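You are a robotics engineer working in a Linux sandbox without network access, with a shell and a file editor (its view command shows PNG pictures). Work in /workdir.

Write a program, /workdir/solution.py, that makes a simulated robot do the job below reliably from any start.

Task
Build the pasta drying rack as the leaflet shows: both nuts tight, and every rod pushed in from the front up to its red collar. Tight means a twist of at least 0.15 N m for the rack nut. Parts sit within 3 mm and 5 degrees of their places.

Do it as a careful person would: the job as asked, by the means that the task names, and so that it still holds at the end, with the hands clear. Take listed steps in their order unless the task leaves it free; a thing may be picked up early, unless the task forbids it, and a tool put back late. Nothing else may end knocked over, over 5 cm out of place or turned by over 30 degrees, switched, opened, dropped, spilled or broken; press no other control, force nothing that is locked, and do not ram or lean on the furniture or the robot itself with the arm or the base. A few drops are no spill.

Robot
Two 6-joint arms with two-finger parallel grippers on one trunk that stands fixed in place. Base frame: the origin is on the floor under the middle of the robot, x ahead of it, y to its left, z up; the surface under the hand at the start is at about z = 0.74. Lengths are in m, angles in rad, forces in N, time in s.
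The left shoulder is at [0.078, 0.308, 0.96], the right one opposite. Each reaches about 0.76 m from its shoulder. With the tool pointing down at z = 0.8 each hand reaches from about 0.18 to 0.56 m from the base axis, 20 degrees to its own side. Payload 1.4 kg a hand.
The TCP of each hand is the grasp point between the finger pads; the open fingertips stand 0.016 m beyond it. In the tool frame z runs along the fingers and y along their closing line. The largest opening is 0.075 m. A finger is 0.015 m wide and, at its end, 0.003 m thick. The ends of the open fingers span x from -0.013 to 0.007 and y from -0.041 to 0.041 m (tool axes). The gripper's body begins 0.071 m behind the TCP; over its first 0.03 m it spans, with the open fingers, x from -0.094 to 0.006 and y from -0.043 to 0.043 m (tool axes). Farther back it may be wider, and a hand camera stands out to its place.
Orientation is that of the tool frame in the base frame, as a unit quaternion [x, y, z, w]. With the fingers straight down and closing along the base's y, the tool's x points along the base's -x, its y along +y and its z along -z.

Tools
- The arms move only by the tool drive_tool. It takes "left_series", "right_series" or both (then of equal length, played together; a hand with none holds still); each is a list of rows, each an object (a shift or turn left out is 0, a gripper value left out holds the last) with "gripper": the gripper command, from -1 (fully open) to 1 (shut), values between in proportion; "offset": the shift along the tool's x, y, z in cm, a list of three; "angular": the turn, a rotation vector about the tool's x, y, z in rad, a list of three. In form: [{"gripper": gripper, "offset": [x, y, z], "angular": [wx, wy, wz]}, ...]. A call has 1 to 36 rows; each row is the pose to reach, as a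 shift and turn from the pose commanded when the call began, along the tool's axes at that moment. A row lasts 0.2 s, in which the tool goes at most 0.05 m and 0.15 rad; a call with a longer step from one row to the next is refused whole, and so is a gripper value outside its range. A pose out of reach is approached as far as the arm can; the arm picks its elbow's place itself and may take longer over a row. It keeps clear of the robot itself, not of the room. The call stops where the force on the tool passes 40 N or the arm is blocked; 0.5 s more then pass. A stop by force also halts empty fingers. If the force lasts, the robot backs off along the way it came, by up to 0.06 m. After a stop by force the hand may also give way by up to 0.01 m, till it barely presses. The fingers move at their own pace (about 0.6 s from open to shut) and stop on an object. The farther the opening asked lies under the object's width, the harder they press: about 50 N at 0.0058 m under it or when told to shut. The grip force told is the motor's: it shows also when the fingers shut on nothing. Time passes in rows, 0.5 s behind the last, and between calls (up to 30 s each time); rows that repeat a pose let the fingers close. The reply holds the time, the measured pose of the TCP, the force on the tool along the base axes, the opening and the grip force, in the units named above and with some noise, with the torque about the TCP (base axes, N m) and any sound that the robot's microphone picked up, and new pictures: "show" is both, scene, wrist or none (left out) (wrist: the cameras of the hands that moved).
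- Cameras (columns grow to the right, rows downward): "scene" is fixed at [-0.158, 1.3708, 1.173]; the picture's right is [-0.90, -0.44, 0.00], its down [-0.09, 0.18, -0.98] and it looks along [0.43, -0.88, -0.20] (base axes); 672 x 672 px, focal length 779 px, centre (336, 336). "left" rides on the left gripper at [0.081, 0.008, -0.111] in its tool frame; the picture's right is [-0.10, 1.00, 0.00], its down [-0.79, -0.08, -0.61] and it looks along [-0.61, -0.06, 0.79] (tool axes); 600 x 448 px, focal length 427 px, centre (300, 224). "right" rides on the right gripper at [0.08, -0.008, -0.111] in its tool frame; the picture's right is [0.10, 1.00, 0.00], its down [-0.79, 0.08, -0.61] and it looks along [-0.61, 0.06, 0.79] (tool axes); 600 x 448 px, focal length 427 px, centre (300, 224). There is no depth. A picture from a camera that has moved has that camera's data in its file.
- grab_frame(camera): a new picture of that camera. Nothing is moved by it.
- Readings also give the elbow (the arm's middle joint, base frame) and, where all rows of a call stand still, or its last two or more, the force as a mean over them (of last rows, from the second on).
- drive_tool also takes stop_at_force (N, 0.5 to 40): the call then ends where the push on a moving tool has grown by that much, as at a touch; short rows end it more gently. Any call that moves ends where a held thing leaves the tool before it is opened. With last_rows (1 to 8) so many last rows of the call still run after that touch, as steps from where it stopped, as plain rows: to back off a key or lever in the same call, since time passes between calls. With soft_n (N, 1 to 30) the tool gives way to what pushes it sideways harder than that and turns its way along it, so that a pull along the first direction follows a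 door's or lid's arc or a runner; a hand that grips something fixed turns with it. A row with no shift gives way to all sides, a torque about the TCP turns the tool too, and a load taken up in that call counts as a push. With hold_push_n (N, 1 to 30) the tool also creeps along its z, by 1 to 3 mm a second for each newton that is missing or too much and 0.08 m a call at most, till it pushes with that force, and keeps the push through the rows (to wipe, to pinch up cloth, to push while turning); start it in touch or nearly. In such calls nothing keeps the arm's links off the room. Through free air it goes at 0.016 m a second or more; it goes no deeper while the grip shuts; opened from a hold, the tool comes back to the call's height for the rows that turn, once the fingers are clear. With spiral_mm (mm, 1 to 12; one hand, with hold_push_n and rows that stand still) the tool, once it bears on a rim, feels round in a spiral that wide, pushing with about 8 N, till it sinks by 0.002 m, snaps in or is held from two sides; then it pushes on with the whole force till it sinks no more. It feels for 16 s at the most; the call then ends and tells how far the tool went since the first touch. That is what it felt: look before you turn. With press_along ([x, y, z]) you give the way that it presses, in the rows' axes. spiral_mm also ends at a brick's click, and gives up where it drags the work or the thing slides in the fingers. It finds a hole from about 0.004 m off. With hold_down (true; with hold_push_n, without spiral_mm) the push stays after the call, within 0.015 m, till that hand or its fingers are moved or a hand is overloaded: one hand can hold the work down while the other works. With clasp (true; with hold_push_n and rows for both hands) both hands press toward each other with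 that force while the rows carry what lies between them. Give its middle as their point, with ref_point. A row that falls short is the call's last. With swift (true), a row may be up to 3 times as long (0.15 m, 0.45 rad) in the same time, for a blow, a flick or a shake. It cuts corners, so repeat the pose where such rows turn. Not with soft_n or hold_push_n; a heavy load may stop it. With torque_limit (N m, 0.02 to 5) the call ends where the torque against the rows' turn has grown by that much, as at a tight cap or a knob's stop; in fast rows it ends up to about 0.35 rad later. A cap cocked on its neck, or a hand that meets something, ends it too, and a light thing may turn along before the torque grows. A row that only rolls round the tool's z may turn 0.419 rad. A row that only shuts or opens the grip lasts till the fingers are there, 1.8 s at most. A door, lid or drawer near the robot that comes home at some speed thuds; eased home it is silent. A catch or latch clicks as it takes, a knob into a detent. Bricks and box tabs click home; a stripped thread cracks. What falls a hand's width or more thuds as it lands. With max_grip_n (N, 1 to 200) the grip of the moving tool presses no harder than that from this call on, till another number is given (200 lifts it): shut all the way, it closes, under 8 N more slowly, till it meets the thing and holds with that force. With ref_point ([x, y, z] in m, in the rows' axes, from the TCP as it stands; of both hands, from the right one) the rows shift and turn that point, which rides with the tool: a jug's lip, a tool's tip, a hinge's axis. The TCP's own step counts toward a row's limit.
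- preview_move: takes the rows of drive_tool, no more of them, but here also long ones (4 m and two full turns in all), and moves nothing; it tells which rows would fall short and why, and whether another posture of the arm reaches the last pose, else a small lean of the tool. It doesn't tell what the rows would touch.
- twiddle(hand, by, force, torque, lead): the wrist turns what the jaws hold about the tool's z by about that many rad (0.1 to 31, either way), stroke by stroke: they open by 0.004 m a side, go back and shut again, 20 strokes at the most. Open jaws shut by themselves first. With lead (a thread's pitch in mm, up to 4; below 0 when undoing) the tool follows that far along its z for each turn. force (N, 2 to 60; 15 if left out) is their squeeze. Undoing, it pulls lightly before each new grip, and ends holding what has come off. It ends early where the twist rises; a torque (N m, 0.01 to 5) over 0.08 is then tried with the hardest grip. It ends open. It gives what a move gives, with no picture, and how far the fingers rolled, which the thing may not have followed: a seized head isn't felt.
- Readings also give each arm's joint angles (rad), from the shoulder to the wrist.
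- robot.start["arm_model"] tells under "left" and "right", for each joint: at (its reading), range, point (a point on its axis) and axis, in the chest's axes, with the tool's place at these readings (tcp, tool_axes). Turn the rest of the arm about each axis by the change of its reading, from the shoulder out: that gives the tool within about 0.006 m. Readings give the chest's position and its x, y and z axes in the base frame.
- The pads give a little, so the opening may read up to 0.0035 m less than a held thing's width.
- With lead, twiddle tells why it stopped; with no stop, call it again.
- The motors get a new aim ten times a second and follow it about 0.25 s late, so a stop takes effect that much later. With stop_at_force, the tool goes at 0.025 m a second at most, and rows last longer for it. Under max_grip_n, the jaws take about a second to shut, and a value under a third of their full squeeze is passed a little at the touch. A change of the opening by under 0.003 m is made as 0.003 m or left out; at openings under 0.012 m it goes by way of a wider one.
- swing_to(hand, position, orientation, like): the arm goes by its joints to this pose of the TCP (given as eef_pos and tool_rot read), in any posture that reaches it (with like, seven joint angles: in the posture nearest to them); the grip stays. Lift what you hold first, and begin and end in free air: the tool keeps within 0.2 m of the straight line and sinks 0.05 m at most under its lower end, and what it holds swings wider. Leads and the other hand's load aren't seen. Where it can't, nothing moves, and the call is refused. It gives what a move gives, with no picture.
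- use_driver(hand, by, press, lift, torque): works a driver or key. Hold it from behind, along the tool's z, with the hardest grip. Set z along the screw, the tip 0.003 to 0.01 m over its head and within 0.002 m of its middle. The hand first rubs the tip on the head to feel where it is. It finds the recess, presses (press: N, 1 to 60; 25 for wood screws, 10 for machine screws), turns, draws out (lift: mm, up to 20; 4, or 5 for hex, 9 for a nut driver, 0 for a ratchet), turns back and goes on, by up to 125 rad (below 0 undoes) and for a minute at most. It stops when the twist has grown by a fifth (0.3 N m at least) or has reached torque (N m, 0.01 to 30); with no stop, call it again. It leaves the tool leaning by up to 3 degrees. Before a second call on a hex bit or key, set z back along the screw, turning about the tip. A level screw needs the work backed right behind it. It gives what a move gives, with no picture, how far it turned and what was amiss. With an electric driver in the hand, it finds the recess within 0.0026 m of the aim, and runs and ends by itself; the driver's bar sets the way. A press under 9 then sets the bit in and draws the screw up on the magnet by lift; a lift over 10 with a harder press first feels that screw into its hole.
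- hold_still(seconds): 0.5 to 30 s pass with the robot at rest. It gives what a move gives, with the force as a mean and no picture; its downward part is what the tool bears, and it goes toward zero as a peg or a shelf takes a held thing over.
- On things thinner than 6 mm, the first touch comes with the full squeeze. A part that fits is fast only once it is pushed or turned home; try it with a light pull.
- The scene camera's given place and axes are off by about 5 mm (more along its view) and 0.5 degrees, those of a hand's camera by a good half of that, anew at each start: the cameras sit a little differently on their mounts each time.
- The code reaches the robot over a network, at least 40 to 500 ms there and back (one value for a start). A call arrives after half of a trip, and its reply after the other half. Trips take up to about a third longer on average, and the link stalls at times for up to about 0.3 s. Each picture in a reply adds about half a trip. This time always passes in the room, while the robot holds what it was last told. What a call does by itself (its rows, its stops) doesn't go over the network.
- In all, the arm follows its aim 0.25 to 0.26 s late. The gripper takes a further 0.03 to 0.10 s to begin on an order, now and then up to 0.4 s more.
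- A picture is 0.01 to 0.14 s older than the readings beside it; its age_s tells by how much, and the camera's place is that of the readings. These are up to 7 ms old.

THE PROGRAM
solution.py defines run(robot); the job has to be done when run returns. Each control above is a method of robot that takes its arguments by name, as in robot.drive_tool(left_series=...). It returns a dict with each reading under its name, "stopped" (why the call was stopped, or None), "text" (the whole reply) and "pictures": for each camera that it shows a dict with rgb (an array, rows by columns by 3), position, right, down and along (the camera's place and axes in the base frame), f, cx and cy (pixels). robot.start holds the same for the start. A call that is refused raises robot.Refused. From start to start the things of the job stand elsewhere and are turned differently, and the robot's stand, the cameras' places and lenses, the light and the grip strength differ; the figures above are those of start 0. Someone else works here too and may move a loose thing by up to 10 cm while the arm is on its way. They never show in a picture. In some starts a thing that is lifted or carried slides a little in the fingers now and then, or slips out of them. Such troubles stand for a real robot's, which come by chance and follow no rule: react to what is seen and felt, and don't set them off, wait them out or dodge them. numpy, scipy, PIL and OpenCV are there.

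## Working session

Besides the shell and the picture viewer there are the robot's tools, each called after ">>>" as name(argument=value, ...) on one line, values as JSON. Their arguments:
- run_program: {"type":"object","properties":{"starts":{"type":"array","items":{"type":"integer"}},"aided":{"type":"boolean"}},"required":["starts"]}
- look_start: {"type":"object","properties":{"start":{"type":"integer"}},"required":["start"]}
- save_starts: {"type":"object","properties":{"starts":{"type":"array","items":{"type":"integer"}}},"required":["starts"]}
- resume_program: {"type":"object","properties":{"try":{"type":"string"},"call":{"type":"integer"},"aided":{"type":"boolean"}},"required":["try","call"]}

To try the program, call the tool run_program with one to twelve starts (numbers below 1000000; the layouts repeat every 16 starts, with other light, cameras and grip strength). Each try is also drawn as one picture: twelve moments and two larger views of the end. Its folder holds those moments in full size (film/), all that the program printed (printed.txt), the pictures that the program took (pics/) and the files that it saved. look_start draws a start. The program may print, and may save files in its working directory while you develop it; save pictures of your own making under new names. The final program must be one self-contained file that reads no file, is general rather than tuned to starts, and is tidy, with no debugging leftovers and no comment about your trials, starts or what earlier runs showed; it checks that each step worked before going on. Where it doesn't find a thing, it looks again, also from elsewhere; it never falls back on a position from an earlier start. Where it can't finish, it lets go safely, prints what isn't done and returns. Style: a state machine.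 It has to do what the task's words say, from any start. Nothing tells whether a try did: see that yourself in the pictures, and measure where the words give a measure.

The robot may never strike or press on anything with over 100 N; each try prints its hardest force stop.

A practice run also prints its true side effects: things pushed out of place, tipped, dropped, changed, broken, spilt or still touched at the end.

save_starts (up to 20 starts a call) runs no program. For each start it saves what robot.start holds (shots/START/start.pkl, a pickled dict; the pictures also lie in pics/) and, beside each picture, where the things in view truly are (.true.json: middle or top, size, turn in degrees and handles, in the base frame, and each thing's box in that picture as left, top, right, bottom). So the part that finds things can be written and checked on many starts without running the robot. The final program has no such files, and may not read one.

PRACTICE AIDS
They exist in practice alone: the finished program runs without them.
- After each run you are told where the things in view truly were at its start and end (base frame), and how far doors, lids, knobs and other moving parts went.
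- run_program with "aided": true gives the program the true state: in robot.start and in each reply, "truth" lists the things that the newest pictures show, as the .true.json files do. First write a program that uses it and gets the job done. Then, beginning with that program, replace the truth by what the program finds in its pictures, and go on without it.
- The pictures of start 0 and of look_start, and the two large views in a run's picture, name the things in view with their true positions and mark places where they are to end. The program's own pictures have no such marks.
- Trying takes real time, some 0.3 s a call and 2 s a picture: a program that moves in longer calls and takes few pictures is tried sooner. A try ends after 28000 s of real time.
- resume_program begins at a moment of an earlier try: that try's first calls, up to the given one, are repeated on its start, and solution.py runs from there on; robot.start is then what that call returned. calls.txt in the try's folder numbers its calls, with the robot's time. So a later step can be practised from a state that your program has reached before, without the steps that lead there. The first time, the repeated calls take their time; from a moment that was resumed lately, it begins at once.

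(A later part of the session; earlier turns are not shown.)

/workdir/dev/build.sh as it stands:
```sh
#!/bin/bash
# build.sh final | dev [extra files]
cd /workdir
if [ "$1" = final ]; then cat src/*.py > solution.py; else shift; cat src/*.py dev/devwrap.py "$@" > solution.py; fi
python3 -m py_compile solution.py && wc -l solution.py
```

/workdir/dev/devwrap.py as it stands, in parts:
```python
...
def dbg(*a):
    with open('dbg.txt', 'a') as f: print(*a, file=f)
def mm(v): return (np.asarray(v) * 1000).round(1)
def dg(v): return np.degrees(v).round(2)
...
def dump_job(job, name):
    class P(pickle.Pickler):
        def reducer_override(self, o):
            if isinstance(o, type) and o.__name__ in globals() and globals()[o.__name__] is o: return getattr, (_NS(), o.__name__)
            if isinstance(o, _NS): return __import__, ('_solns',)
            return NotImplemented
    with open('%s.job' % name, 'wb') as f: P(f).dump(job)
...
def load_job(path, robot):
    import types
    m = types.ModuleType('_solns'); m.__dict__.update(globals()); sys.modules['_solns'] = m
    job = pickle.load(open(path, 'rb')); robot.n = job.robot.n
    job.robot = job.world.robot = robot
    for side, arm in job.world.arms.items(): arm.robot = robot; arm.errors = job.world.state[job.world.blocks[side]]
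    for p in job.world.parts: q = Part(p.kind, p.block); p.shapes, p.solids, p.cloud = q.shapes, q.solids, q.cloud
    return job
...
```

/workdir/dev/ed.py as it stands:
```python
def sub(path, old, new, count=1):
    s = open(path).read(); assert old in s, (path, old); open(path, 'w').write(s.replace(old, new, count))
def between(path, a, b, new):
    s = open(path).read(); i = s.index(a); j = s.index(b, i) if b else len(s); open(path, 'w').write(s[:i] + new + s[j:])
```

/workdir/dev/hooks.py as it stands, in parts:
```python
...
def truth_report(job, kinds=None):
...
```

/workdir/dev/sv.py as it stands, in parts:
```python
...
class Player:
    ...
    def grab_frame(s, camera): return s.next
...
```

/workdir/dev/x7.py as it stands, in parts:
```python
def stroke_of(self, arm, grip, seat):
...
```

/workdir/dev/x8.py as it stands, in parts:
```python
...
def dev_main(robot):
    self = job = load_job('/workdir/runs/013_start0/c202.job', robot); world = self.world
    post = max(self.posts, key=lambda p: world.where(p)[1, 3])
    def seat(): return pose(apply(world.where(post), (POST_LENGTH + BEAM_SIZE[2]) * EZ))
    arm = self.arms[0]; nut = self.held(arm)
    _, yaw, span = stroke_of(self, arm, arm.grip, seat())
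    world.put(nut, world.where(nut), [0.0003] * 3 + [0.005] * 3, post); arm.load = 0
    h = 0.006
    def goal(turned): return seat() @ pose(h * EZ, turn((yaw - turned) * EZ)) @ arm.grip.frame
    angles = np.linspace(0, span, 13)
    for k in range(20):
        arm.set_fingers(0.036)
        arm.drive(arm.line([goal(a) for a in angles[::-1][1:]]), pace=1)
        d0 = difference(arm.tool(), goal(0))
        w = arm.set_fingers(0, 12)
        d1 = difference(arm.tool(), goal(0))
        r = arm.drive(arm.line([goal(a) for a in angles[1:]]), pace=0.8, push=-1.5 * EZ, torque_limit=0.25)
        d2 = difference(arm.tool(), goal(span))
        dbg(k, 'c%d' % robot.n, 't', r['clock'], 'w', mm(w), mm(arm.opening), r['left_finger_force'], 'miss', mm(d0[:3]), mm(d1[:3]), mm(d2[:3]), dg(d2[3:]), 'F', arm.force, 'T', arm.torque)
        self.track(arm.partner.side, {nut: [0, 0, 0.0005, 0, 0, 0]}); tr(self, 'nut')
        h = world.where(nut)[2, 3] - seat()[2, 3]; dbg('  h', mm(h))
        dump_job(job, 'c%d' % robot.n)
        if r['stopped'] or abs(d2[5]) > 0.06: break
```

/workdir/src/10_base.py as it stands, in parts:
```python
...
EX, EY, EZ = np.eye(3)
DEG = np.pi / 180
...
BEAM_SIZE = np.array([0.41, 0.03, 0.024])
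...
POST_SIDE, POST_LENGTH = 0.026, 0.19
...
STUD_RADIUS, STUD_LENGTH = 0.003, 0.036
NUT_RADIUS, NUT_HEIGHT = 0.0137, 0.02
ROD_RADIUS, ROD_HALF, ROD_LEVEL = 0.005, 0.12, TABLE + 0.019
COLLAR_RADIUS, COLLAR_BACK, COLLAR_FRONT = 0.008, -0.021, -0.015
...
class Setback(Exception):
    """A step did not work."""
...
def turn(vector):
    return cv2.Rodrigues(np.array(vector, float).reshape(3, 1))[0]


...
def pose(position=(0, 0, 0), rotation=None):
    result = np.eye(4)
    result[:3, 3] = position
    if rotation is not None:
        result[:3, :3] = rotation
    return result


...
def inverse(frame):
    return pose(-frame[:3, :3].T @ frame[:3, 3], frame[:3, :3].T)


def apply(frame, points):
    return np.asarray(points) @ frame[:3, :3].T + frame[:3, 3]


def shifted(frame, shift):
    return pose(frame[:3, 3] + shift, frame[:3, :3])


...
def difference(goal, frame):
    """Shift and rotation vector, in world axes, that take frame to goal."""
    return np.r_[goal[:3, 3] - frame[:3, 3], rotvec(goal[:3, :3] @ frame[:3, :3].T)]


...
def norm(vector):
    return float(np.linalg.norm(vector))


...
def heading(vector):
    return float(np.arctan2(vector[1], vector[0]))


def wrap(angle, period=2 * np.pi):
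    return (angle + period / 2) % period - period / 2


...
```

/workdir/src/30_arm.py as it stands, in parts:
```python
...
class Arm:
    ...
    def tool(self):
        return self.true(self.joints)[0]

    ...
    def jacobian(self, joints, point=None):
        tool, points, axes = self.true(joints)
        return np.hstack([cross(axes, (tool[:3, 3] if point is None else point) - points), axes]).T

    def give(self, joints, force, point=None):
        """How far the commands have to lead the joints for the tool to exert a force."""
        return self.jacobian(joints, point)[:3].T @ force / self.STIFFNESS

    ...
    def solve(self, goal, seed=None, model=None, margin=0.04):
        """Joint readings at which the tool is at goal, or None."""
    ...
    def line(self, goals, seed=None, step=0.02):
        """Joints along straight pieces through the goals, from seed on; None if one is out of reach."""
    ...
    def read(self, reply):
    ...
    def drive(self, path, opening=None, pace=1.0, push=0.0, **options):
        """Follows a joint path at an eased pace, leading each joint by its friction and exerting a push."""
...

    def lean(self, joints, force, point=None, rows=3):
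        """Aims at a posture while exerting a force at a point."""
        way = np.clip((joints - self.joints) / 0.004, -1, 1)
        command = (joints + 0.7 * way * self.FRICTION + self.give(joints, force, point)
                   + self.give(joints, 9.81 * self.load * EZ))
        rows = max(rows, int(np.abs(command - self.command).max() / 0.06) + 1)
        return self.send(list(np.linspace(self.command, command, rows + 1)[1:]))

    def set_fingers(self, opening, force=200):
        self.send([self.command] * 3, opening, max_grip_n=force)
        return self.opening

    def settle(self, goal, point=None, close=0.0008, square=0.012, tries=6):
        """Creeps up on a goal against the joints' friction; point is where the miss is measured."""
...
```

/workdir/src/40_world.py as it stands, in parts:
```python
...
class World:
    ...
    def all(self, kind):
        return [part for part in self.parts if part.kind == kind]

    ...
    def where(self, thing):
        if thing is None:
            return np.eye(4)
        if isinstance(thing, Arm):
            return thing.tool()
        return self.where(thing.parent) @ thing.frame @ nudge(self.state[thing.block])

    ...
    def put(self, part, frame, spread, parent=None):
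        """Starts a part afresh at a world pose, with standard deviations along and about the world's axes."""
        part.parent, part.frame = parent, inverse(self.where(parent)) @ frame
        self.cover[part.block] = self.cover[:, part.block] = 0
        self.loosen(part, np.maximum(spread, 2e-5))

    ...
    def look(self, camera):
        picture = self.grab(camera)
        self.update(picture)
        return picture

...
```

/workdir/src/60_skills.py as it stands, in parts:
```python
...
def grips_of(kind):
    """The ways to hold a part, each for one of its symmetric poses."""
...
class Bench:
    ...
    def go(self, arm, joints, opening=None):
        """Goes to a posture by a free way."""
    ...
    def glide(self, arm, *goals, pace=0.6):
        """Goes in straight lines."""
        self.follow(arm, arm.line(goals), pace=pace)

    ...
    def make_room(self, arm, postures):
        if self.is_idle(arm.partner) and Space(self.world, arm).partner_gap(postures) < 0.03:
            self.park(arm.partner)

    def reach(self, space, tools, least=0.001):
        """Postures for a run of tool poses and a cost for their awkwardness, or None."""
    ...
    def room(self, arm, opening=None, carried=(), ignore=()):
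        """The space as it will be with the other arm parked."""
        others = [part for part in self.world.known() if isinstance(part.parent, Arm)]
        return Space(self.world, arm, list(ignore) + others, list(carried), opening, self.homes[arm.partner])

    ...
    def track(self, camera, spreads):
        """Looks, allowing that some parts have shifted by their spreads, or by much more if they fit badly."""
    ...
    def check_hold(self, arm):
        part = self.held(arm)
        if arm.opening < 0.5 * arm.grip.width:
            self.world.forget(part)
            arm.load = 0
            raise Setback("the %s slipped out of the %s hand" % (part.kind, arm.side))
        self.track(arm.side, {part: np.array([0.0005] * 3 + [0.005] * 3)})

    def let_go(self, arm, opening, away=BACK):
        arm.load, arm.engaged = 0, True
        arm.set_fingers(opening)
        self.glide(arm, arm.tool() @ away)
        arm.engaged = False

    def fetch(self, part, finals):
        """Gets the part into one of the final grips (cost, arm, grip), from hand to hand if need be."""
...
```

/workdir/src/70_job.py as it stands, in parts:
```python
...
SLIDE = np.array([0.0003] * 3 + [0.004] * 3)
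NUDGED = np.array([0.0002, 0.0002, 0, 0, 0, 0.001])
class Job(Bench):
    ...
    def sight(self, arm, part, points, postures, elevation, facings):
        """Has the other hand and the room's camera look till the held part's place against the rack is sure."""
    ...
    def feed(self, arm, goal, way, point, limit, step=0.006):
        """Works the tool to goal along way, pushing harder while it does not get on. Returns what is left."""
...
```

```bash
cd /workdir; cut -c1-200 runs/014_start0/dbg.txt | sed "s/'name': 'rack nut', //; s/'foot_top_z.*//"
```

```text
0 c206 t 453.2 w 26.7 26.7 13.1 miss [-0.2  0.  -0.4] [ 0.5 -0.1 -0.1] [ 0.8 -0.  -0.4] [ 0.22 -0.34  0.05] F [-4.8  1.1 -1.1] T [ 0.01 -0.09  0.08]
  pic 1 c207 right jump [ 0.1 -0.  -0. ] [-0.   -0.01 -0.01] 0.2s beam:48/48 nut:11/11
   T {'centre': [0.383, 0.172, 0.997], 'yaw': -170.0, 'tilt': 0, 
  h 6.2
1 c211 t 469.2 w 26.7 26.7 14.0 miss [-1.2  0.6 -0.1] [-0.9 -0.3  0.2] [-0.3  0.8 -0.1] [ 0.08 -0.36  0.1 ] F [-4.   0.4 -0.5] T [ 0.03 -0.04  0.09]
  pic 2 c212 right jump [ 0.1 -0.1  0. ] [-0.01 -0.02 -0.02] 0.1s beam:43/47 nut:13/15
   T {'centre': [0.383, 0.172, 0.997], 'yaw': 100.0, 'tilt': 0, 
  h 6.1
2 c216 t 484.8 w 26.7 26.7 14.1 miss [-0.4  0.6 -0.1] [-0.2 -0.2  0.1] [ 0.7  0.1 -0.2] [ 0.06 -0.24  0.3 ] F [-1.7  0.2  0.8] T [ 0.   -0.07  0.08]
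  pic 3 c217 right jump [ 0. -0. -0.] [ 0.   -0.01 -0.  ] 0.1s beam:25/25 nut:11/12
   T {'centre': [0.383, 0.172, 0.997], 'yaw': 11.0, 'tilt': 0, 
  h 6.0
3 c221 t 500.4 w 26.7 26.7 14.0 miss [-0.   0.1 -0.7] [-0.1 -0.1 -0.5] [ 0.5  0.9 -1.1] [ 0.27 -0.18  0.  ] F [-4.5  0.7  0.6] T [ 0.04 -0.12  0.04]
  pic 4 c222 right jump [0. 0. 0.] [ 0.   -0.01 -0.  ] 0.1s beam:25/25 nut:12/13
   T {'centre': [0.383, 0.172, 0.997], 'yaw': -80.0, 'tilt': 0, 
  h 5.8
4 c226 t 515.7 w 26.7 26.7 13.4 miss [-0.7  0.4 -0.3] [ 0.3 -0.3  0.1] [ 0.6  0.6 -0.1] [ 0.12 -0.2   0.1 ] F [-4.4 -0.1  0.1] T [ 0.03 -0.04  0.08]
  pic 5 c227 right jump [ 0.1 -0.   0. ] [-0.   -0.01 -0.01] 0.1s beam:25/25 nut:10/13
   T {'centre': [0.383, 0.172, 0.996], 'yaw': -170.0, 'tilt': 0, 
  h 5.7
5 c231 t 531.0 w 26.7 26.7 12.8 miss [-0.1  1.3 -0.1] [0.6 0.9 0.1] [ 1.4  0.1 -0.2] [ 0.12 -0.28  0.1 ] F [-4.5 -0.4 -0.8] T [ 0.   -0.17  0.05]
  pic 6 c232 right jump [-0.  0.  0.] [ 0.01 -0.    0.01] 0.1s beam:25/25 nut:14/15
   T {'centre': [0.384, 0.172, 0.996], 'yaw': 101.0, 'tilt': 0, 
  h 5.4
6 c236 t 546.2 w 26.7 26.7 13.5 miss [ 1.  -0.2 -0.9] [ 0.6 -0.5 -0.8] [ 0.3  0.1 -1.1] [ 0.23 -0.11  0.26] F [-4.  -0.3  0.4] T [-0.05 -0.07  0.03]
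  pic 7 c237 right jump [ 0. -0.  0.] [-0.   -0.01 -0.01] 0.1s beam:25/25 nut:9/10
   T {'centre': [0.383, 0.172, 0.996], 'yaw': 11.0, 'tilt': 0, 
  h 5.3
7 c241 t 561.6 w 26.7 26.7 12.6 miss [-0.   0.3 -0.5] [-0.   0.3 -0.5] [ 0.2  0.6 -1.1] [ 0.25 -0.18  0.1 ] F [-4.8  0.1  0. ] T [ 0.02 -0.06  0.04]
  pic 8 c242 right jump [ 0.1 -0.1 -0. ] [-0.02 -0.   -0.02] 0.1s beam:24/25 nut:5/12
   T {'centre': [0.383, 0.172, 0.996], 'yaw': -79.0, 'tilt': 0, 
  h 5.1
8 c246 t 576.9 w 27.0 26.7 14.2 miss [-1.6  1.1 -0.4] [-0.9 -0.2 -0.2] [ 0.4  1.  -0.7] [ 0.28 -0.34  0.15] F [-4.  -0.6 -0.2] T [ 0.03 -0.09  0.08]
  pic 9 c247 right jump [ 0.1 -0.1 -0. ] [-0.01 -0.01 -0.02] 0.1s beam:25/25 nut:10/14
   T {'centre': [0.383, 0.172, 0.995], 'yaw': -169.0, 'tilt': 0, 
  h 4.7
9 c251 t 592.5 w 27.0 27.0 13.5 miss [ 0.2  0.6 -0.6] [-0.3  0.4 -0.5] [ 1.4  1.2 -0.7] [ 0.29 -0.25  0.08] F [-4.2  0.7 -0.2] T [ 0.   -0.08  0.07]
  pic 10 c252 right jump [-0.1  0.1  0. ] [0.01 0.01 0.02] 0.1s beam:25/25 nut:11/12
   T {'centre': [0.384, 0.173, 0.995], 'yaw': 101.0, 'tilt': 0, 
  h 4.5
10 c256 t 607.7 w 26.7 26.7 13.4 miss [0.3 0.7 0.2] [0.6 0.3 0.1] [ 1.5 -0.1 -0.2] [-0.06 -0.06  0.12] F [-4.6  1.3  0.4] T [ 0.02 -0.15  0.08]
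  pic 11 c257 right jump [ 0. -0. -0.] [-0. -0. -0.] 0.1s beam:25/25 nut:10/14
   T {'centre': [0.384, 0.172, 0.995], 'yaw': 11.0, 'tilt': 0, 
  h 4.4
11 c261 t 622.1 w 26.7 26.7 13.8 miss [ 0.2  1.4 -0.8] [ 1.1  0.8 -0.2] [ 1.4  0.  -0.7] [ 0.02 -0.19  0.05] F [-4.1  0.7 -0.6] T [ 0.01 -0.12  0.08]
  pic 12 c262 right jump [ 0.1 -0.1 -0. ] [-0.01 -0.01 -0.02] 0.1s beam:24/24 nut:8/11
   T {'centre': [0.383, 0.173, 0.995], 'yaw': -79.0, 'tilt': 0, 
  h 4.3
12 c266 t 637.0 w 27.0 27.0 13.2 miss [-0.7  1.1 -1.6] [-0.   0.3 -1.3] [ 1.   0.6 -1.7] [ 0.32 -0.14  0.12] F [-3.   0.5 -0.3] T [ 0.07 -0.07  0.06]
  pic 13 c267 right jump [ 0. -0.  0.] [ 0.   -0.01 -0.  ] 0.1s beam:24/24 nut:8/10
   T {'centre': [0.383, 0.172, 0.994], 'yaw': -168.0, 'tilt': 0, 
  h 3.9
13 c271 t 651.6 w 27.0 27.0 13.2 miss [ 0.3  1.  -0.9] [ 1.2  0.7 -0.7] [ 1.1  0.1 -1. ] [-0.08 -0.28 -0.03] F [-4.2  0.   0. ] T [ 0.   -0.1   0.11]
  pic 14 c272 right jump [ 0.1 -0.1 -0. ] [-0.01 -0.01 -0.02] 0.1s beam:24/24 nut:5/11
   T {'centre': [0.383, 0.173, 0.994], 'yaw': 102.0, 'tilt': 0, 
  h 3.9
14 c276 t 666.5 w 27.0 27.0 13.5 miss [-0.1 -0.1  0.1] [-0.1  0.1 -0.3] [ 0.8  0.8 -0.8] [ 0.23 -0.17  0.17] F [-2.7 -0.6  0.2] T [ 0.02 -0.12  0.1 ]
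  pic 15 c277 right jump [-0.1  0.1  0.1] [0.02 0.   0.02] 0.1s beam:25/25 nut:7/14
   T {'centre': [0.384, 0.172, 0.994], 'yaw': 12.0, 'tilt': 0, 
  h 3.7
15 c281 t 681.9 w 27.0 27.0 13.2 miss [ 0.1  1.2 -1. ] [ 0.6  0.8 -0.8] [ 1.  -0.4 -1.2] [ 0.16 -0.19  0.21] F [-4.1 -0.8  0.2] T [ 0.05 -0.06  0.03]
  pic 16 c282 right jump [ 0. -0.  0.] [ 0.   -0.01 -0.  ] 0.1s beam:24/24 nut:7/11
   T {'centre': [0.383, 0.172, 0.994], 'yaw': -78.0, 'tilt': 0, 
  h 3.3
16 c286 t 696.5 w 27.0 27.0 12.9 miss [ 0.4  0.8 -0.9] [ 0.9  0.3 -0.7] [ 0.7 -0.3 -1. ] [-0.02 -0.33  0.34] F [-4.7 -0.3 -0.7] T [ 0.01 -0.05  0.09]
  pic 17 c287 right jump [ 0.1 -0.   0. ] [-0.   -0.01 -0.01] 0.1s beam:24/24 nut:3/11
   T {'centre': [0.383, 0.172, 0.993], 'yaw': -168.0, 'tilt': 0, 
  h 3.0
17 c291 t 711.6 w 27.0 27.0 13.4 miss [-0.1 -0.  -0.7] [-0.3  0.2 -0.6] [ 0.6  1.2 -1.2] [ 0.05 -0.17  0.44] F [-4.5 -0.4  0.1] T [ 0.06 -0.06  0.06]
  pic 18 c292 right jump [0. 0. 0.] [ 0.01 -0.01  0.  ] 0.1s beam:24/24 nut:11/13
   T {'centre': [0.383, 0.173, 0.993], 'yaw': 103.0, 'tilt': 0, 
  h 2.8
18 c296 t 728.5 w 27.0 27.0 13.4 miss [-0.4  1.2 -1. ] [ 0.4  0.8 -0.7] [ 1.3  0.5 -0.9] [-0.04 -0.14  0.28] F [-1.7 -0.9  1.6] T [ 0.07 -0.12  0.05]
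  pic 19 c297 right jump [-0.  0.  0.] [0.01 0.   0.01] 0.1s beam:24/24 nut:7/11
   T {'centre': [0.384, 0.173, 0.993], 'yaw': 13.0, 'tilt': 0, 
  h 2.7
19 c301 t 744.0 w 27.0 27.0 13.5 miss [ 0.5  1.4 -1.3] [ 1.   1.1 -1.1] [ 0.9  0.5 -1.6] [ 0.03 -0.28  0.35] F [-2.7 -0.7  0.1] T [ 0.07 -0.04  0.07]
  pic 20 c302 right jump [ 0.1 -0.  -0. ] [-0.   -0.01 -0.01] 0.1s beam:22/22 nut:8/11
   T {'centre': [0.383, 0.173, 0.993], 'yaw': -77.0, 'tilt': 0, 
  h 2.4
real s 178 calls 302
```

```bash
cd /workdir; sed -i "s#013_start0/c202.job#014_start0/c302.job#; s#h = 0.006#h = 0.0015#; s#    world.put(nut, world.where(nut).*##; s#nut = self.held(arm)#nut = next(n for n in self.nuts if n.parent is post)#; s#range(20)#range(7)#; s#        h = world.where(nut)\[2, 3\] - seat()\[2, 3\]; dbg('  h', mm(h))#        h = max(0, h - 0.00025); dbg(mm(world.where(nut)[2, 3] - seat()[2, 3]))#; s#        if r\['stopped'\] or.*##" dev/x8.py; dev/build.sh dev dev/hooks.py dev/xl.py dev/x8.py
```

```text
1808 solution.py
```

>>> resume_program(try="014_start0", call=302, aided=true)

```text
start 0: the program ran to its end; ended at 857 s after 35 calls; force stops 0; side effects: rack knob0 is still touched; picture: runs/015_start0/film.png
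truly, at the start (base frame, m): rack base middle [0.381, -0.014, 0.754], turned 89.0 degrees; rack post middle [0.501, 0.163, 0.87], turned -69.0 degrees; rack post middle [0.567, -0.005, 0.87], turned -69.0 degrees; rack beam middle [0.259, 0.018, 0.752], turned -95.0 degrees; drying rod middle [0.492, 0.373, 0.759], turned -105.0 degrees; drying rod middle [0.483, 0.339, 0.759], turned -105.0 degrees; drying rod middle [0.475, 0.308, 0.759], turned -105.0 degrees; drying rod middle [0.466, 0.276, 0.759], turned -105.0 degrees; drying rod middle [0.433, -0.31, 0.759], turned -105.0 degrees; drying rod middle [0.425, -0.342, 0.759], turned -105.0 degrees; drying rod middle [0.416, -0.374, 0.759], turned -105.0 degrees; drying rod middle [0.407, -0.406, 0.759], turned -105.0 degrees; drying rod middle [0.398, -0.439, 0.759], turned -105.0 degrees; rack nut middle [0.253, 0.316, 0.75], turned -93.0 degrees; rod cradle middle [0.479, 0.324, 0.75], turned -105.0 degrees; rod cradle middle [0.416, -0.374, 0.75], turned -105.0 degrees
truly, at the end (base frame, m): rack base middle [0.381, -0.014, 0.754], turned 89.0 degrees; rack post middle [0.384, 0.172, 0.872], turned -92.0 degrees; rack post middle [0.381, -0.2, 0.872], turned -1.0 degrees; rack beam middle [0.384, -0.014, 0.97], turned -90.0 degrees; drying rod middle [0.492, 0.373, 0.759], turned -105.0 degrees; drying rod middle [0.483, 0.339, 0.759], turned -105.0 degrees; drying rod middle [0.475, 0.308, 0.759], turned -105.0 degrees; drying rod middle [0.466, 0.276, 0.759], turned -105.0 degrees; drying rod middle [0.433, -0.31, 0.759], turned -105.0 degrees; drying rod middle [0.425, -0.342, 0.759], turned -105.0 degrees; drying rod middle [0.416, -0.374, 0.759], turned -105.0 degrees; drying rod middle [0.407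, -0.406, 0.759], turned -105.0 degrees; drying rod middle [0.398, -0.439, 0.759], turned -105.0 degrees; rack nut middle [0.384, 0.173, 0.992], turned -17.0 degrees; rack nut middle [0.246, -0.226, 0.75], turned -104.0 degrees; post rest middle [0.534, 0.079, 0.753], turned -69.0 degrees
```

```bash
cd /workdir; grep -v '^  pic' runs/015_start0/dbg.txt | cut -c1-240 | sed "s/'name': 'rack nut', //; s/'foot_top_z.*//"
```

```text
0 c306 t 758.7 w 27.0 27.0 13.2 miss [-0.5  1.  -1. ] [ 0.   0.3 -0.7] [ 0.6  0.7 -1.3] [ 0.09 -0.27  0.25] F [-4.4  0.6  0.4] T [ 0.02 -0.05  0.03]
   T {'centre': [0.383, 0.172, 0.992], 'yaw': -167.0, 'tilt': 0, 
   T {'centre': [0.246, -0.226, 0.75], 'yaw': -104.0, 'tilt': 0, 
2.2
1 c311 t 773.9 w 27.0 27.0 13.4 miss [ 0.2  0.7 -0.7] [ 0.4  0.4 -0.5] [ 0.9  0.7 -0.8] [-0.17 -0.39  0.31] F [-5.1 -0.6  0.3] T [-0.02 -0.12  0.09]
   T {'centre': [0.383, 0.173, 0.992], 'yaw': 103.0, 'tilt': 0, 
   T {'centre': [0.246, -0.226, 0.75], 'yaw': -104.0, 'tilt': 0, 
2.0
2 c316 t 788.9 w 27.0 27.0 13.7 miss [-0.2  1.2 -1.7] [ 0.6  0.6 -1.5] [ 1.6  0.1 -1.8] [ 0.25 -0.2   0.14] F [ 0.3 -1.7  1.5] T [ 0.03 -0.05  0.09]
   T {'centre': [0.384, 0.172, 0.992], 'yaw': 14.0, 'tilt': 0, 
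   T {'centre': [0.246, -0.226, 0.75], 'yaw': -104.0, 'tilt': 0, 
1.8
3 c321 t 806.7 w 27.0 27.3 10.2 miss [-1.   1.1 -1.5] [-0.2 -0.1 -1.5] [ 1.6 -1.1 -2.1] [-0.23 -0.12  0.4 ] F [-4.6 -1.6  0.3] T [ 0.08 -0.1   0.18]
   T {'centre': [0.383, 0.172, 0.992], 'yaw': -14.0, 'tilt': 0, 
   T {'centre': [0.246, -0.226, 0.75], 'yaw': -104.0, 'tilt': 0, 
1.8
4 c326 t 824.2 w 27.3 27.3 13.0 miss [-0.1  0.6 -1.5] [ 0.3 -0.  -1. ] [ 1.7 -1.1 -1.7] [-0.1  -0.07  0.92] F [-4.   0.1  0.3] T [ 0.04 -0.12  0.16]
   T {'centre': [0.383, 0.172, 0.992], 'yaw': -16.0, 'tilt': 0, 
   T {'centre': [0.246, -0.226, 0.75], 'yaw': -104.0, 'tilt': 0, 
1.9
5 c331 t 841.4 w 27.3 27.3 12.8 miss [-0.6  1.1 -1.7] [-0.3 -0.2 -1.6] [ 1.6 -0.8 -2.4] [-0.14  0.25  0.6 ] F [-3.8 -1.4 -0.8] T [ 0.1  -0.11  0.19]
   T {'centre': [0.383, 0.172, 0.992], 'yaw': -17.0, 'tilt': 0, 
   T {'centre': [0.246, -0.226, 0.75], 'yaw': -104.0, 'tilt': 0, 
1.9
   [call 336 drive_tool t=856.3] stopped=stopped in row 16 (left hand): the torque grew by the amount asked; the commanded pose is now the measured one |  | []
6 c336 t 856.3 w 27.3 27.0 10.3 miss [-0.7  0.4 -1.4] [-0.  -0.2 -1. ] [-0.7  0.1 -1.7] [-0.16  0.11 28.04] F [ 2.5 -0.4  1.3] T [ 0.08  0.06 -0.1 ]
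   T {'centre': [0.384, 0.173, 0.992], 'yaw': -17.0, 'tilt': 0, 
   T {'centre': [0.246, -0.226, 0.75], 'yaw': -104.0, 'tilt': 0, 
1.5
real s 74 calls 337
```

```bash
cd /workdir; cat > /tmp/e.py <<'EOF'
exec(open('/workdir/dev/ed.py').read())
sub('src/30_arm.py', '''    def give(self, joints, force, point=None):
        """How far the commands have to lead the joints for the tool to exert a force."""
        return self.jacobian(joints, point)[:3].T @ force / self.STIFFNESS''', '''    def give(self, joints, force, point=None, twist=0.0):
        """How far the commands have to lead the joints for the tool to exert a force, and a twist about the vertical."""
        return self.jacobian(joints, point).T @ np.r_[force, twist * EZ] / self.STIFFNESS''')
sub('src/30_arm.py', "def lean(self, joints, force, point=None, rows=3):", "def lean(self, joints, force, point=None, rows=3, twist=0.0):")
sub('src/30_arm.py', "self.give(joints, force, point)\n", "self.give(joints, force, point, twist)\n")
EOF
python3 /tmp/e.py
sed -n '1,10p' dev/x7.py > dev/x9.py; cat >> dev/x9.py <<'EOF'
def dev_main(robot):
    self = job = load_job('/workdir/runs/015_start0/c332.job', robot); world = self.world
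    post = max(self.posts, key=lambda p: world.where(p)[1, 3])
    def seat(): return pose(apply(world.where(post), (POST_LENGTH + BEAM_SIZE[2]) * EZ))
    arm = self.arms[0]; nut = next(n for n in self.nuts if n.parent is post)
    _, yaw, span = stroke_of(self, arm, arm.grip, seat())
    def goal(turned): return seat() @ pose(0 * EZ, turn((yaw - turned) * EZ)) @ arm.grip.frame
    arm.set_fingers(0.036)
    arm.drive(arm.line([goal(a) for a in np.linspace(span, span / 3, 9)]), pace=1.3)
    arm.settle(goal(span / 3)); dbg(arm.set_fingers(0)); t0 = arm.tool()
    for twist in (0.1, 0.2, 0.3, 0.3, 0.4, 0.4, 0.5, 0.5, 0, 0.5, 0.6, 0.7, 0.8, 0.9, 1.0, 1.2, 1.4, 0):
        a = difference(arm.tool(), goal(0))[5]
        r = arm.lean(arm.solve(goal(-a), arm.joints), 0 * EZ, twist=-twist, rows=4)
        d = difference(arm.tool(), t0)
        dbg(twist, 'c%d' % robot.n, mm(arm.opening), r['left_finger_force'], 'moved', mm(d[:3]), dg(d[3:]), 'F', arm.force, 'T', arm.torque)
        robot.grab_frame(camera='scene'); dbg('      ', [(t['name'][5:], t['centre'], t['yaw']) for t in robot.last['truth'] if 'rack' in t['name'] and t['centre'][1] > -0.1])
        if abs(d[5]) > 0.4: break
EOF
dev/build.sh dev dev/hooks.py dev/xl.py dev/x9.py
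```

```text
1802 solution.py
```

>>> resume_program(try="015_start0", call=332, aided=true)

```text
start 0: the program ran to its end; ended at 884 s after 41 calls; force stops 0; side effects: rack knob0 is still touched; picture: runs/016_start0/film.png
truly, at the start (base frame, m): rack base middle [0.381, -0.014, 0.754], turned 89.0 degrees; rack post middle [0.501, 0.163, 0.87], turned -69.0 degrees; rack post middle [0.567, -0.005, 0.87], turned -69.0 degrees; rack beam middle [0.259, 0.018, 0.752], turned -95.0 degrees; drying rod middle [0.492, 0.373, 0.759], turned -105.0 degrees; drying rod middle [0.483, 0.339, 0.759], turned -105.0 degrees; drying rod middle [0.475, 0.308, 0.759], turned -105.0 degrees; drying rod middle [0.466, 0.276, 0.759], turned -105.0 degrees; drying rod middle [0.433, -0.31, 0.759], turned -105.0 degrees; drying rod middle [0.425, -0.342, 0.759], turned -105.0 degrees; drying rod middle [0.416, -0.374, 0.759], turned -105.0 degrees; drying rod middle [0.407, -0.406, 0.759], turned -105.0 degrees; drying rod middle [0.398, -0.439, 0.759], turned -105.0 degrees; rack nut middle [0.253, 0.316, 0.75], turned -93.0 degrees; rod cradle middle [0.479, 0.324, 0.75], turned -105.0 degrees; rod cradle middle [0.416, -0.374, 0.75], turned -105.0 degrees
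truly, at the end (base frame, m): rack base middle [0.381, -0.014, 0.754], turned 89.0 degrees; rack post middle [0.383, 0.172, 0.872], turned -93.0 degrees; rack post middle [0.377, -0.2, 0.872], turned -1.0 degrees; rack beam middle [0.38, -0.014, 0.97], turned -91.0 degrees; drying rod middle [0.492, 0.373, 0.759], turned -105.0 degrees; drying rod middle [0.483, 0.339, 0.759], turned -105.0 degrees; drying rod middle [0.475, 0.308, 0.759], turned -105.0 degrees; drying rod middle [0.466, 0.276, 0.759], turned -105.0 degrees; drying rod middle [0.433, -0.31, 0.759], turned -105.0 degrees; drying rod middle [0.425, -0.342, 0.759], turned -105.0 degrees; drying rod middle [0.416, -0.374, 0.759], turned -105.0 degrees; drying rod middle [0.407, -0.406, 0.759], turned -105.0 degrees; drying rod middle [0.398, -0.439, 0.759], turned -105.0 degrees; rack nut middle [0.383, 0.172, 0.992], turned -36.0 degrees; rack nut middle [0.246, -0.226, 0.75], turned -104.0 degrees; post rest middle [0.534, 0.079, 0.753], turned -69.0 degrees
```

```bash
cd /workdir; grep -v '^  pic' runs/016_start0/dbg.txt | cut -c1-200 | tr -d "'()"
```

```text
0.0264
0.1 c338 26.4 49.6 moved [-0.1  0.1 -0.3] [ 0.13  0.03 -0.07] F [ 1.5 -0.5  0.4] T [0.08 0.04 0.06]
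       [base, [0.381, -0.014, 0.754], 89.0, post, [0.383, 0.172, 0.872], -93.0, beam, [0.381, -0.014, 0.97], -91.0, nut, [0.383, 0.172, 0.992], -17.0]
0.2 c340 26.4 49.8 moved [-0.2 -0.  -0.3] [ 0.09  0.08 -0.09] F [ 0.3 -0.4  0. ] T [0.02 0.03 0.13]
       [base, [0.381, -0.014, 0.754], 89.0, post, [0.383, 0.172, 0.872], -93.0, beam, [0.381, -0.014, 0.97], -91.0, nut, [0.383, 0.172, 0.992], -17.0]
0.3 c342 26.4 49.5 moved [-0.1  0.1 -0.3] [ 0.15  0.04 -0.29] F [ 1.1 -1.1  1.3] T [-0.03  0.05  0.2 ]
       [base, [0.381, -0.014, 0.754], 89.0, post, [0.383, 0.172, 0.872], -93.0, beam, [0.381, -0.014, 0.97], -91.0, nut, [0.383, 0.172, 0.992], -17.0]
0.3 c344 26.4 50.1 moved [-0.4 -0.2 -0.3] [ 0.11  0.08 -0.46] F [ 1.5 -0.5  0.9] T [-0.09  0.06  0.23]
       [base, [0.381, -0.014, 0.754], 89.0, post, [0.383, 0.172, 0.872], -93.0, beam, [0.381, -0.014, 0.97], -91.0, nut, [0.383, 0.172, 0.992], -17.0]
0.4 c346 26.4 50.3 moved [-0.3 -0.5 -0.4] [ 0.08  0.15 -0.96] F [1.2 0.1 2.2] T [-0.15  0.12  0.34]
       [base, [0.381, -0.014, 0.754], 89.0, post, [0.383, 0.172, 0.872], -93.0, beam, [0.38, -0.014, 0.97], -91.0, nut, [0.383, 0.172, 0.992], -18.0]
0.4 c348 26.4 50.6 moved [-0.6 -0.8 -0.3] [-0.    0.15 -1.42] F [ 3.1 -1.3  1.5] T [-0.05  0.08  0.33]
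       [base, [0.381, -0.014, 0.754], 89.0, post, [0.383, 0.172, 0.872], -93.0, beam, [0.38, -0.014, 0.97], -91.0, nut, [0.383, 0.172, 0.992], -18.0]
0.5 c350 26.4 50.4 moved [-0.6 -1.  -0.3] [ 0.01  0.17 -1.85] F [-0.8  0.2 -1.3] T [-0.08  0.    0.35]
       [base, [0.381, -0.014, 0.754], 89.0, post, [0.383, 0.172, 0.872], -93.0, beam, [0.38, -0.014, 0.97], -91.0, nut, [0.383, 0.172, 0.992], -19.0]
0.5 c352 26.4 49.6 moved [-0.7 -1.1 -0.3] [ 0.09  0.19 -2.51] F [ 1.8 -0.5  0.3] T [-0.14  0.    0.35]
       [base, [0.381, -0.014, 0.754], 89.0, post, [0.383, 0.172, 0.872], -93.0, beam, [0.38, -0.014, 0.97], -91.0, nut, [0.383, 0.172, 0.992], -19.0]
0 c354 26.4 50.0 moved [-0.3  0.5 -0.3] [ 0.04 -0.06 -2.36] F [ 4.8 -2.9  3.7] T [0.19 0.11 0.09]
       [base, [0.381, -0.014, 0.754], 89.0, post, [0.383, 0.172, 0.872], -93.0, beam, [0.38, -0.014, 0.97], -91.0, nut, [0.383, 0.172, 0.992], -19.0]
0.5 c356 26.4 49.9 moved [-0.4 -0.1 -0.2] [ 0.05 -0.07 -2.91] F [ 0.4 -0.1  1. ] T [-0.17  0.08  0.37]
       [base, [0.381, -0.014, 0.754], 89.0, post, [0.383, 0.172, 0.872], -93.0, beam, [0.379, -0.014, 0.97], -91.0, nut, [0.383, 0.172, 0.992], -20.0]
0.6 c358 26.4 50.0 moved [-0.6 -0.5 -0.1] [ 0.04 -0.01 -3.91] F [ 0.7 -0.9 -0.6] T [-0.04  0.    0.44]
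       [base, [0.381, -0.014, 0.754], 89.0, post, [0.383, 0.172, 0.872], -93.0, beam, [0.38, -0.014, 0.97], -91.0, nut, [0.383, 0.172, 0.992], -21.0]
0.7 c360 26.4 49.7 moved [-0.7 -1.  -0.1] [ 0.06  0.   -5.21] F [ 0.4 -0.5  0.3] T [-0.2   0.03  0.46]
       [base, [0.381, -0.014, 0.754], 89.0, post, [0.383, 0.172, 0.872], -93.0, beam, [0.38, -0.014, 0.97], -91.0, nut, [0.383, 0.172, 0.992], -22.0]
0.8 c362 26.7 49.2 moved [-0.8 -1.3 -0.2] [ 0.1   0.06 -7.04] F [ 2.1 -1.5  1.8] T [-0.23  0.1   0.49]
       [base, [0.381, -0.014, 0.754], 89.0, post, [0.383, 0.172, 0.872], -93.0, beam, [0.38, -0.014, 0.97], -91.0, nut, [0.383, 0.172, 0.992], -24.0]
0.9 c364 26.7 50.0 moved [-0.7 -1.  -0.2] [ 0.18  0.12 -9.24] F [ 4.2 -1.   2.1] T [-0.17  0.08  0.52]
       [base, [0.381, -0.014, 0.754], 89.0, post, [0.383, 0.172, 0.872], -93.0, beam, [0.38, -0.014, 0.97], -91.0, nut, [0.383, 0.172, 0.992], -26.0]
1.0 c366 26.7 49.8 moved [-0.7 -0.7 -0.1] [  0.22   0.16 -11.63] F [ 2.4 -0.6  1.2] T [-0.26  0.02  0.57]
       [base, [0.381, -0.014, 0.754], 89.0, post, [0.383, 0.172, 0.872], -93.0, beam, [0.379, -0.014, 0.97], -91.0, nut, [0.383, 0.172, 0.992], -28.0]
1.2 c368 26.7 50.0 moved [-0.8 -0.3  0. ] [  0.25   0.14 -15.09] F [ 2.8 -1.1  3.6] T [-0.1   0.12  0.62]
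       [base, [0.381, -0.014, 0.754], 89.0, post, [0.383, 0.172, 0.872], -93.0, beam, [0.379, -0.014, 0.97], -91.0, nut, [0.383, 0.172, 0.992], -32.0]
1.4 c370 26.7 49.6 moved [-0.6  0.1 -0. ] [  0.41   0.1  -19.26] F [0.6 0.9 1.5] T [-0.29  0.03  0.7 ]
       [base, [0.381, -0.014, 0.754], 89.0, post, [0.383, 0.172, 0.872], -93.0, beam, [0.379, -0.014, 0.97], -91.0, nut, [0.383, 0.172, 0.992], -36.0]
0 c372 26.7 49.5 moved [ 0.6  2.6 -0.2] [  0.45   0.07 -18.7 ] F [ 1.5 -1.9  1.5] T [0.22 0.13 0.15]
       [base, [0.381, -0.014, 0.754], 89.0, post, [0.383, 0.172, 0.872], -93.0, beam, [0.38, -0.014, 0.97], -91.0, nut, [0.383, 0.172, 0.992], -36.0]
real s 35 calls 373
```

```bash
cd /workdir; cat >> src/70_job.py <<'EOF'

    # ---- nuts

    def nut_seat(self, post):
        return pose(apply(self.world.where(post), (POST_LENGTH + BEAM_SIZE[2]) * EZ))

    def stroke(self, arm, grip, post):
        """The cost and the headings of the widest easy clockwise stroke of a leaning hand about a post's stud."""
        seat, space = self.nut_seat(post), self.room(arm, grip.opening, ignore=self.nuts)
        yaws = heading(seat[:3, 3] - arm.points[0]) + np.arange(60, -61, -15) * DEG
        tools = [seat @ pose(rotation=turn(yaw * EZ)) @ grip.frame for yaw in yaws]
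        costs = [(self.reach(space, [tool, shifted(tool, 0.025 * EZ)], -0.003) or (0, np.inf))[1] for tool in tools]
        return min(((max(costs[first:first + count + 1]) + 6 / count, yaws[first:first + count + 1])
                    for count in (2, 4, 6, 8) for first in range(len(yaws) - count)), key=lambda stroke: stroke[0])

    def turning_grips(self, post):
        finals = [(grip.cost + self.stroke(arm, grip, post)[0], arm, grip)
                  for arm in self.arms for grip in grips_of("nut")]
        return sorted((final for final in finals if final[0] < np.inf), key=lambda final: final[0])

    def fit_nut(self):
        world = self.world
        bare = [post for post in self.posts if not any(nut.parent is post for nut in self.nuts)]
        loose = [nut for nut in self.nuts if nut.parent not in self.posts]
        post = max(bare, key=lambda post: world.where(post)[1, 3])
        nut = max(loose, key=lambda nut: world.where(nut)[1, 3])
        arm = self.fetch(nut, self.turning_grips(post))
        yaws = self.stroke(arm, arm.grip, post)[1]

        def goal(height, yaw=yaws[0]):
            return self.nut_seat(post) @ pose(height * EZ, turn(yaw * EZ)) @ inverse(nut.frame)

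        def miss():
            return world.where(nut)[:3, 3] - self.nut_seat(post)[:3, 3]

        postures = [arm.solve(goal(0.03))] + [arm.solve(goal(0, yaw)) for yaw in yaws[::2]]
        self.make_room(arm, postures)
        self.go(arm, postures[0])
        self.check_hold(arm)
        arm.engaged = True
        tip = self.nut_seat(post)[:3, 3] + STUD_FREE * EZ
        self.sight(arm, nut, [tip + 0.006 * EZ], postures, 10, [-arm.sign * EY - 0.3 * EX, -EX])
        for attempt in range(5):
            for _ in range(3):
                self.glide(arm, goal(STUD_FREE + 0.004), pace=0.3)
                arm.settle(goal(STUD_FREE + 0.004), tip)
                self.track(arm.partner.side, {nut: SLIDE / 2})
                dbg('nut miss', mm(miss()))
                if norm(miss()[:2]) < 0.001:
                    break
            left = self.feed(arm, goal(0), -EZ, tip, 2.5, 0.004)
            dbg('nut left', mm(left), mm(miss()))
            if left < THREAD + 0.0025 and norm(miss()[:2]) < 0.004:
                break
            self.track(arm.partner.side, {nut: SLIDE * 3, self.base: NUDGED * 3})
        else:
            raise Setback("the nut does not go over the stud")
        arm.drive(arm.line([goal(left, yaw) for yaw in yaws[1:]]), pace=0.7, push=-2 * EZ)
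        world.put(nut, shifted(self.nut_seat(post), THREAD * EZ), [0.0003, 0.0003, 0.001, 0.005, 0.005, 0], post)
        arm.load = 0
        self.run_down(arm, arm.grip, nut, yaws)

    def run_down(self, arm, grip, nut, yaws):
        """Turns a nut stroke by stroke till it is tight. The hand is about it, at the end of a stroke."""
        post, turns = nut.parent, 0.0

        def goal(yaw):
            height = max(0.0, THREAD - PITCH * turns) + 0.0005
            return self.nut_seat(post) @ pose(height * EZ, turn(yaw * EZ)) @ grip.frame

        def regrip(stop, force):
            arm.set_fingers(2 * NUT_RADIUS + 0.008)
            now = (yaws[-1] + wrap(difference(arm.tool(), goal(yaws[-1]))[5] - 1) + 1)
            self.glide(arm, *map(goal, np.linspace(now, stop, 9)), pace=1.3)
            if norm(difference(goal(stop), arm.tool())[:3]) > 0.002:
                arm.settle(goal(stop), close=0.0015, square=0.03, tries=2)
            if abs(arm.set_fingers(0, force) - 2 * NUT_RADIUS) > 0.004:
                raise Setback("the %s hand lost the nut" % arm.side)

        for count in itertools.count():
            regrip(yaws[0], 22)
            reply = arm.drive(arm.line([goal(yaw) for yaw in yaws[1:]]), pace=1.1, push=-1.5 * EZ, torque_limit=0.2)
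            turns += wrap(difference(goal(yaws[0]), arm.tool())[5] - 1) / (2 * np.pi) + 1 / (2 * np.pi)
            dbg('stroke', count, 'turns %.2f' % turns, reply['clock'], mm(difference(arm.tool(), goal(yaws[-1]))[:3]), mm(arm.opening), arm.torque[2])
            if reply["stopped"] or arm.torque[2] > 0.22 or turns > THREAD / PITCH + 1:
                regrip(yaws[max(0, len(yaws) // 2 - 1)], 200)
                if self.wring(arm, goal):
                    break
            if turns > THREAD / PITCH + 4:
                raise Setback("the nut does not get tight")
            if count % 5 == 4:
                self.track(arm.side, {self.base: NUDGED})
        self.world.put(nut, self.nut_seat(post), [0.0003, 0.0003, 0.0005, 0.005, 0.005, 0], post)
        self.let_go(arm, 0.045, inverse(arm.tool()) @ shifted(arm.tool(), 0.025 * EZ))
        nut.placed = True

    @staticmethod
    def wring(arm, goal):
        """Twists the nut in the hand with well over the torque that is asked for. Returns whether it withstood."""
        tight, yaw = False, difference(arm.tool(), goal(0))[5]
        for _ in range(9):
            arm.lean(arm.solve(goal(yaw), arm.joints), 0 * EZ, rows=4, twist=-0.6)
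            before, yaw = yaw, difference(arm.tool(), goal(0))[5]
            dbg('   wring', dg(before - yaw), arm.torque[2])
            tight = before - yaw < 0.4 * DEG or (before - yaw < 1.2 * DEG and arm.torque[2] > 0.4)
            if tight:
                break
        arm.lean(arm.solve(goal(yaw), arm.joints), 0 * EZ)
        return tight
EOF
cat > /tmp/e.py <<'EOF'
exec(open('/workdir/dev/ed.py').read())
sub('src/10_base.py', "NUT_RADIUS, NUT_HEIGHT = 0.0137, 0.02\n", "STUD_FREE = STUD_LENGTH - BEAM_SIZE[2]\nNUT_RADIUS, NUT_HEIGHT, THREAD, PITCH = 0.0137, 0.02, 0.0062, 0.001\n")
EOF
python3 /tmp/e.py
cat >> dev/xl.py <<'EOF'
def auto_job(robot):
    import glob
    for f in sorted(glob.glob('/workdir/runs/*/c*.job'), reverse=True):
        if f < '/workdir/runs/012': break
        n = os.path.basename(f)[1:-4]
        for l in open(os.path.dirname(f) + '/calls.txt'):
            w = l.split()
            if w and w[0] == n and abs(float(w[1]) - robot.start['clock']) < 0.06:
                job = load_job(f, robot)
                if all(np.abs(np.array(robot.start[a.side + '_joint angles'])[a.live] - a.joints).max() < 0.01 for a in job.arms):
                    dbg('loaded', f); return job
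    raise Exception('no job for clock %s' % robot.start['clock'])
EOF
cat > dev/x10.py <<'EOF'

def dev_main(robot):
    job = auto_job(robot)
    for step in (job.fit_nut, job.fit_nut):
        dbg('=====', step.__name__, robot.n); step(); dump_job(job, 'c%d' % robot.n)
    job.world.look('scene'); truth_report(job, ('base', 'post', 'beam', 'nut'))
EOF
dev/build.sh dev dev/hooks.py dev/xl.py dev/x10.py
```

```text
1903 solution.py
```

>>> resume_program(try="012_start14", call=160, aided=true)

```text
start 14: the program ran to its end; ended at 1230 s after 389 calls; force stops 0; side effects: none; picture: runs/017_start14/film.png
truly, at the start (base frame, m): rack base middle [0.498, 0.167, 0.754], turned -91.0 degrees; rack post middle [0.649, 0.161, 0.87], turned -96.0 degrees; rack post middle [0.631, -0.018, 0.87], turned -96.0 degrees; rack beam middle [0.337, 0.121, 0.752], turned -97.0 degrees; drying rod middle [0.541, 0.564, 0.759], turned -82.0 degrees; drying rod middle [0.545, 0.53, 0.759], turned -82.0 degrees; drying rod middle [0.55, 0.497, 0.759], turned -82.0 degrees; drying rod middle [0.554, 0.464, 0.759], turned -82.0 degrees; drying rod middle [0.574, -0.164, 0.759], turned -111.0 degrees; drying rod middle [0.562, -0.195, 0.759], turned -111.0 degrees; drying rod middle [0.55, -0.226, 0.759], turned -111.0 degrees; drying rod middle [0.538, -0.256, 0.759], turned -111.0 degrees; drying rod middle [0.526, -0.288, 0.759], turned -111.0 degrees; rack nut middle [0.386, 0.42, 0.75], turned -89.0 degrees; rack nut middle [0.41, -0.14, 0.75], turned -98.0 degrees; post rest middle [0.64, 0.071, 0.753], turned -96.0 degrees
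truly, at the end (base frame, m): rack base middle [0.497, 0.167, 0.754], turned -91.0 degrees; rack post middle [0.5, 0.353, 0.872], turned -93.0 degrees; rack post middle [0.493, -0.018, 0.872], turned -3.0 degrees; rack beam middle [0.497, 0.168, 0.97], turned 89.0 degrees; drying rod middle [0.541, 0.564, 0.759], turned -82.0 degrees; drying rod middle [0.545, 0.53, 0.759], turned -82.0 degrees; drying rod middle [0.55, 0.497, 0.759], turned -82.0 degrees; drying rod middle [0.554, 0.464, 0.759], turned -82.0 degrees; drying rod middle [0.574, -0.164, 0.759], turned -111.0 degrees; drying rod middle [0.562, -0.195, 0.759], turned -111.0 degrees; drying rod middle [0.55, -0.226, 0.759], turned -111.0 degrees; drying rod middle [0.538, -0.256, 0.759], turned -111.0 degrees; drying rod middle [0.526, -0.288, 0.759], turned -111.0 degrees; rack nut middle [0.5, 0.353, 0.992], turned -151.0 degrees; rack nut middle [0.493, -0.018, 0.992], turned -127.0 degrees; post rest middle [0.64, 0.071, 0.753], turned -96.0 degrees
```

>>> resume_program(try="012_start5", call=176, aided=true)

```text
start 5: the program ran to its end; ended at 379 s after 10 calls; force stops 0; side effects: rack knob0 is still touched; picture: runs/018_start5/film.png
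truly, at the start (base frame, m): rack base middle [0.368, 0.14, 0.754], turned -90.0 degrees; rack post middle [0.587, 0.223, 0.87], turned -107.0 degrees; rack post middle [0.534, 0.051, 0.87], turned -107.0 degrees; rack beam middle [0.243, 0.123, 0.752], turned -100.0 degrees; drying rod middle [0.369, 0.548, 0.759], turned -79.0 degrees; drying rod middle [0.376, 0.514, 0.759], turned -79.0 degrees; drying rod middle [0.382, 0.482, 0.759], turned -79.0 degrees; drying rod middle [0.388, 0.449, 0.759], turned -79.0 degrees; drying rod middle [0.439, -0.142, 0.759], turned -106.0 degrees; drying rod middle [0.43, -0.173, 0.759], turned -106.0 degrees; drying rod middle [0.421, -0.205, 0.759], turned -106.0 degrees; drying rod middle [0.413, -0.237, 0.759], turned -106.0 degrees; drying rod middle [0.403, -0.27, 0.759], turned -106.0 degrees; rack nut middle [0.198, 0.451, 0.75], turned -92.0 degrees; rack nut middle [0.251, -0.18, 0.75], turned -77.0 degrees; rod cradle middle [0.421, -0.206, 0.75], turned -106.0 degrees
truly, at the end (base frame, m): rack base middle [0.368, 0.14, 0.754], turned -90.0 degrees; rack post middle [0.368, 0.326, 0.872], turned -90.0 degrees; rack post middle [0.367, -0.046, 0.872], turned 180.0 degrees; rack beam middle [0.368, 0.14, 0.97], turned -90.0 degrees; drying rod middle [0.369, 0.548, 0.759], turned -79.0 degrees; drying rod middle [0.376, 0.514, 0.759], turned -79.0 degrees; drying rod middle [0.382, 0.482, 0.759], turned -79.0 degrees; drying rod middle [0.388, 0.449, 0.759], turned -79.0 degrees; drying rod middle [0.439, -0.142, 0.759], turned -106.0 degrees; drying rod middle [0.43, -0.173, 0.759], turned -106.0 degrees; drying rod middle [0.421, -0.205, 0.759], turned -106.0 degrees; drying rod middle [0.413, -0.237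, 0.759], turned -106.0 degrees; drying rod middle [0.403, -0.27, 0.759], turned -106.0 degrees; rack nut middle [0.198, 0.451, 0.8], turned -92.0 degrees; rack nut middle [0.251, -0.18, 0.75], turned -77.0 degrees; rod cradle middle [0.379, 0.498, 0.75], turned -79.0 degrees
(most recent call last):
  File "solution.py", line 1823, in run
    try: (globals().get('dev_main') or _run)(r)
         ~~~~~~~~~~~~~~~~~~~~~~~~~~~~~~~~~~~^^^
  File "solution.py", line 1902, in dev_main
    dbg('=====', step.__name__, robot.n); step(); dump_job(job, 'c%d' % robot.n)
                                          ~~~~^^
  File "solution.py", line 1690, in fit_nut
    arm = self.fetch(nut, self.turning_grips(post))
  File "solution.py", line 1500, in fetch
    raise Setback("no grip on the %s lets it be put in" % part.kind)
<run_path>.Setback: no grip on the nut lets it be put in
```

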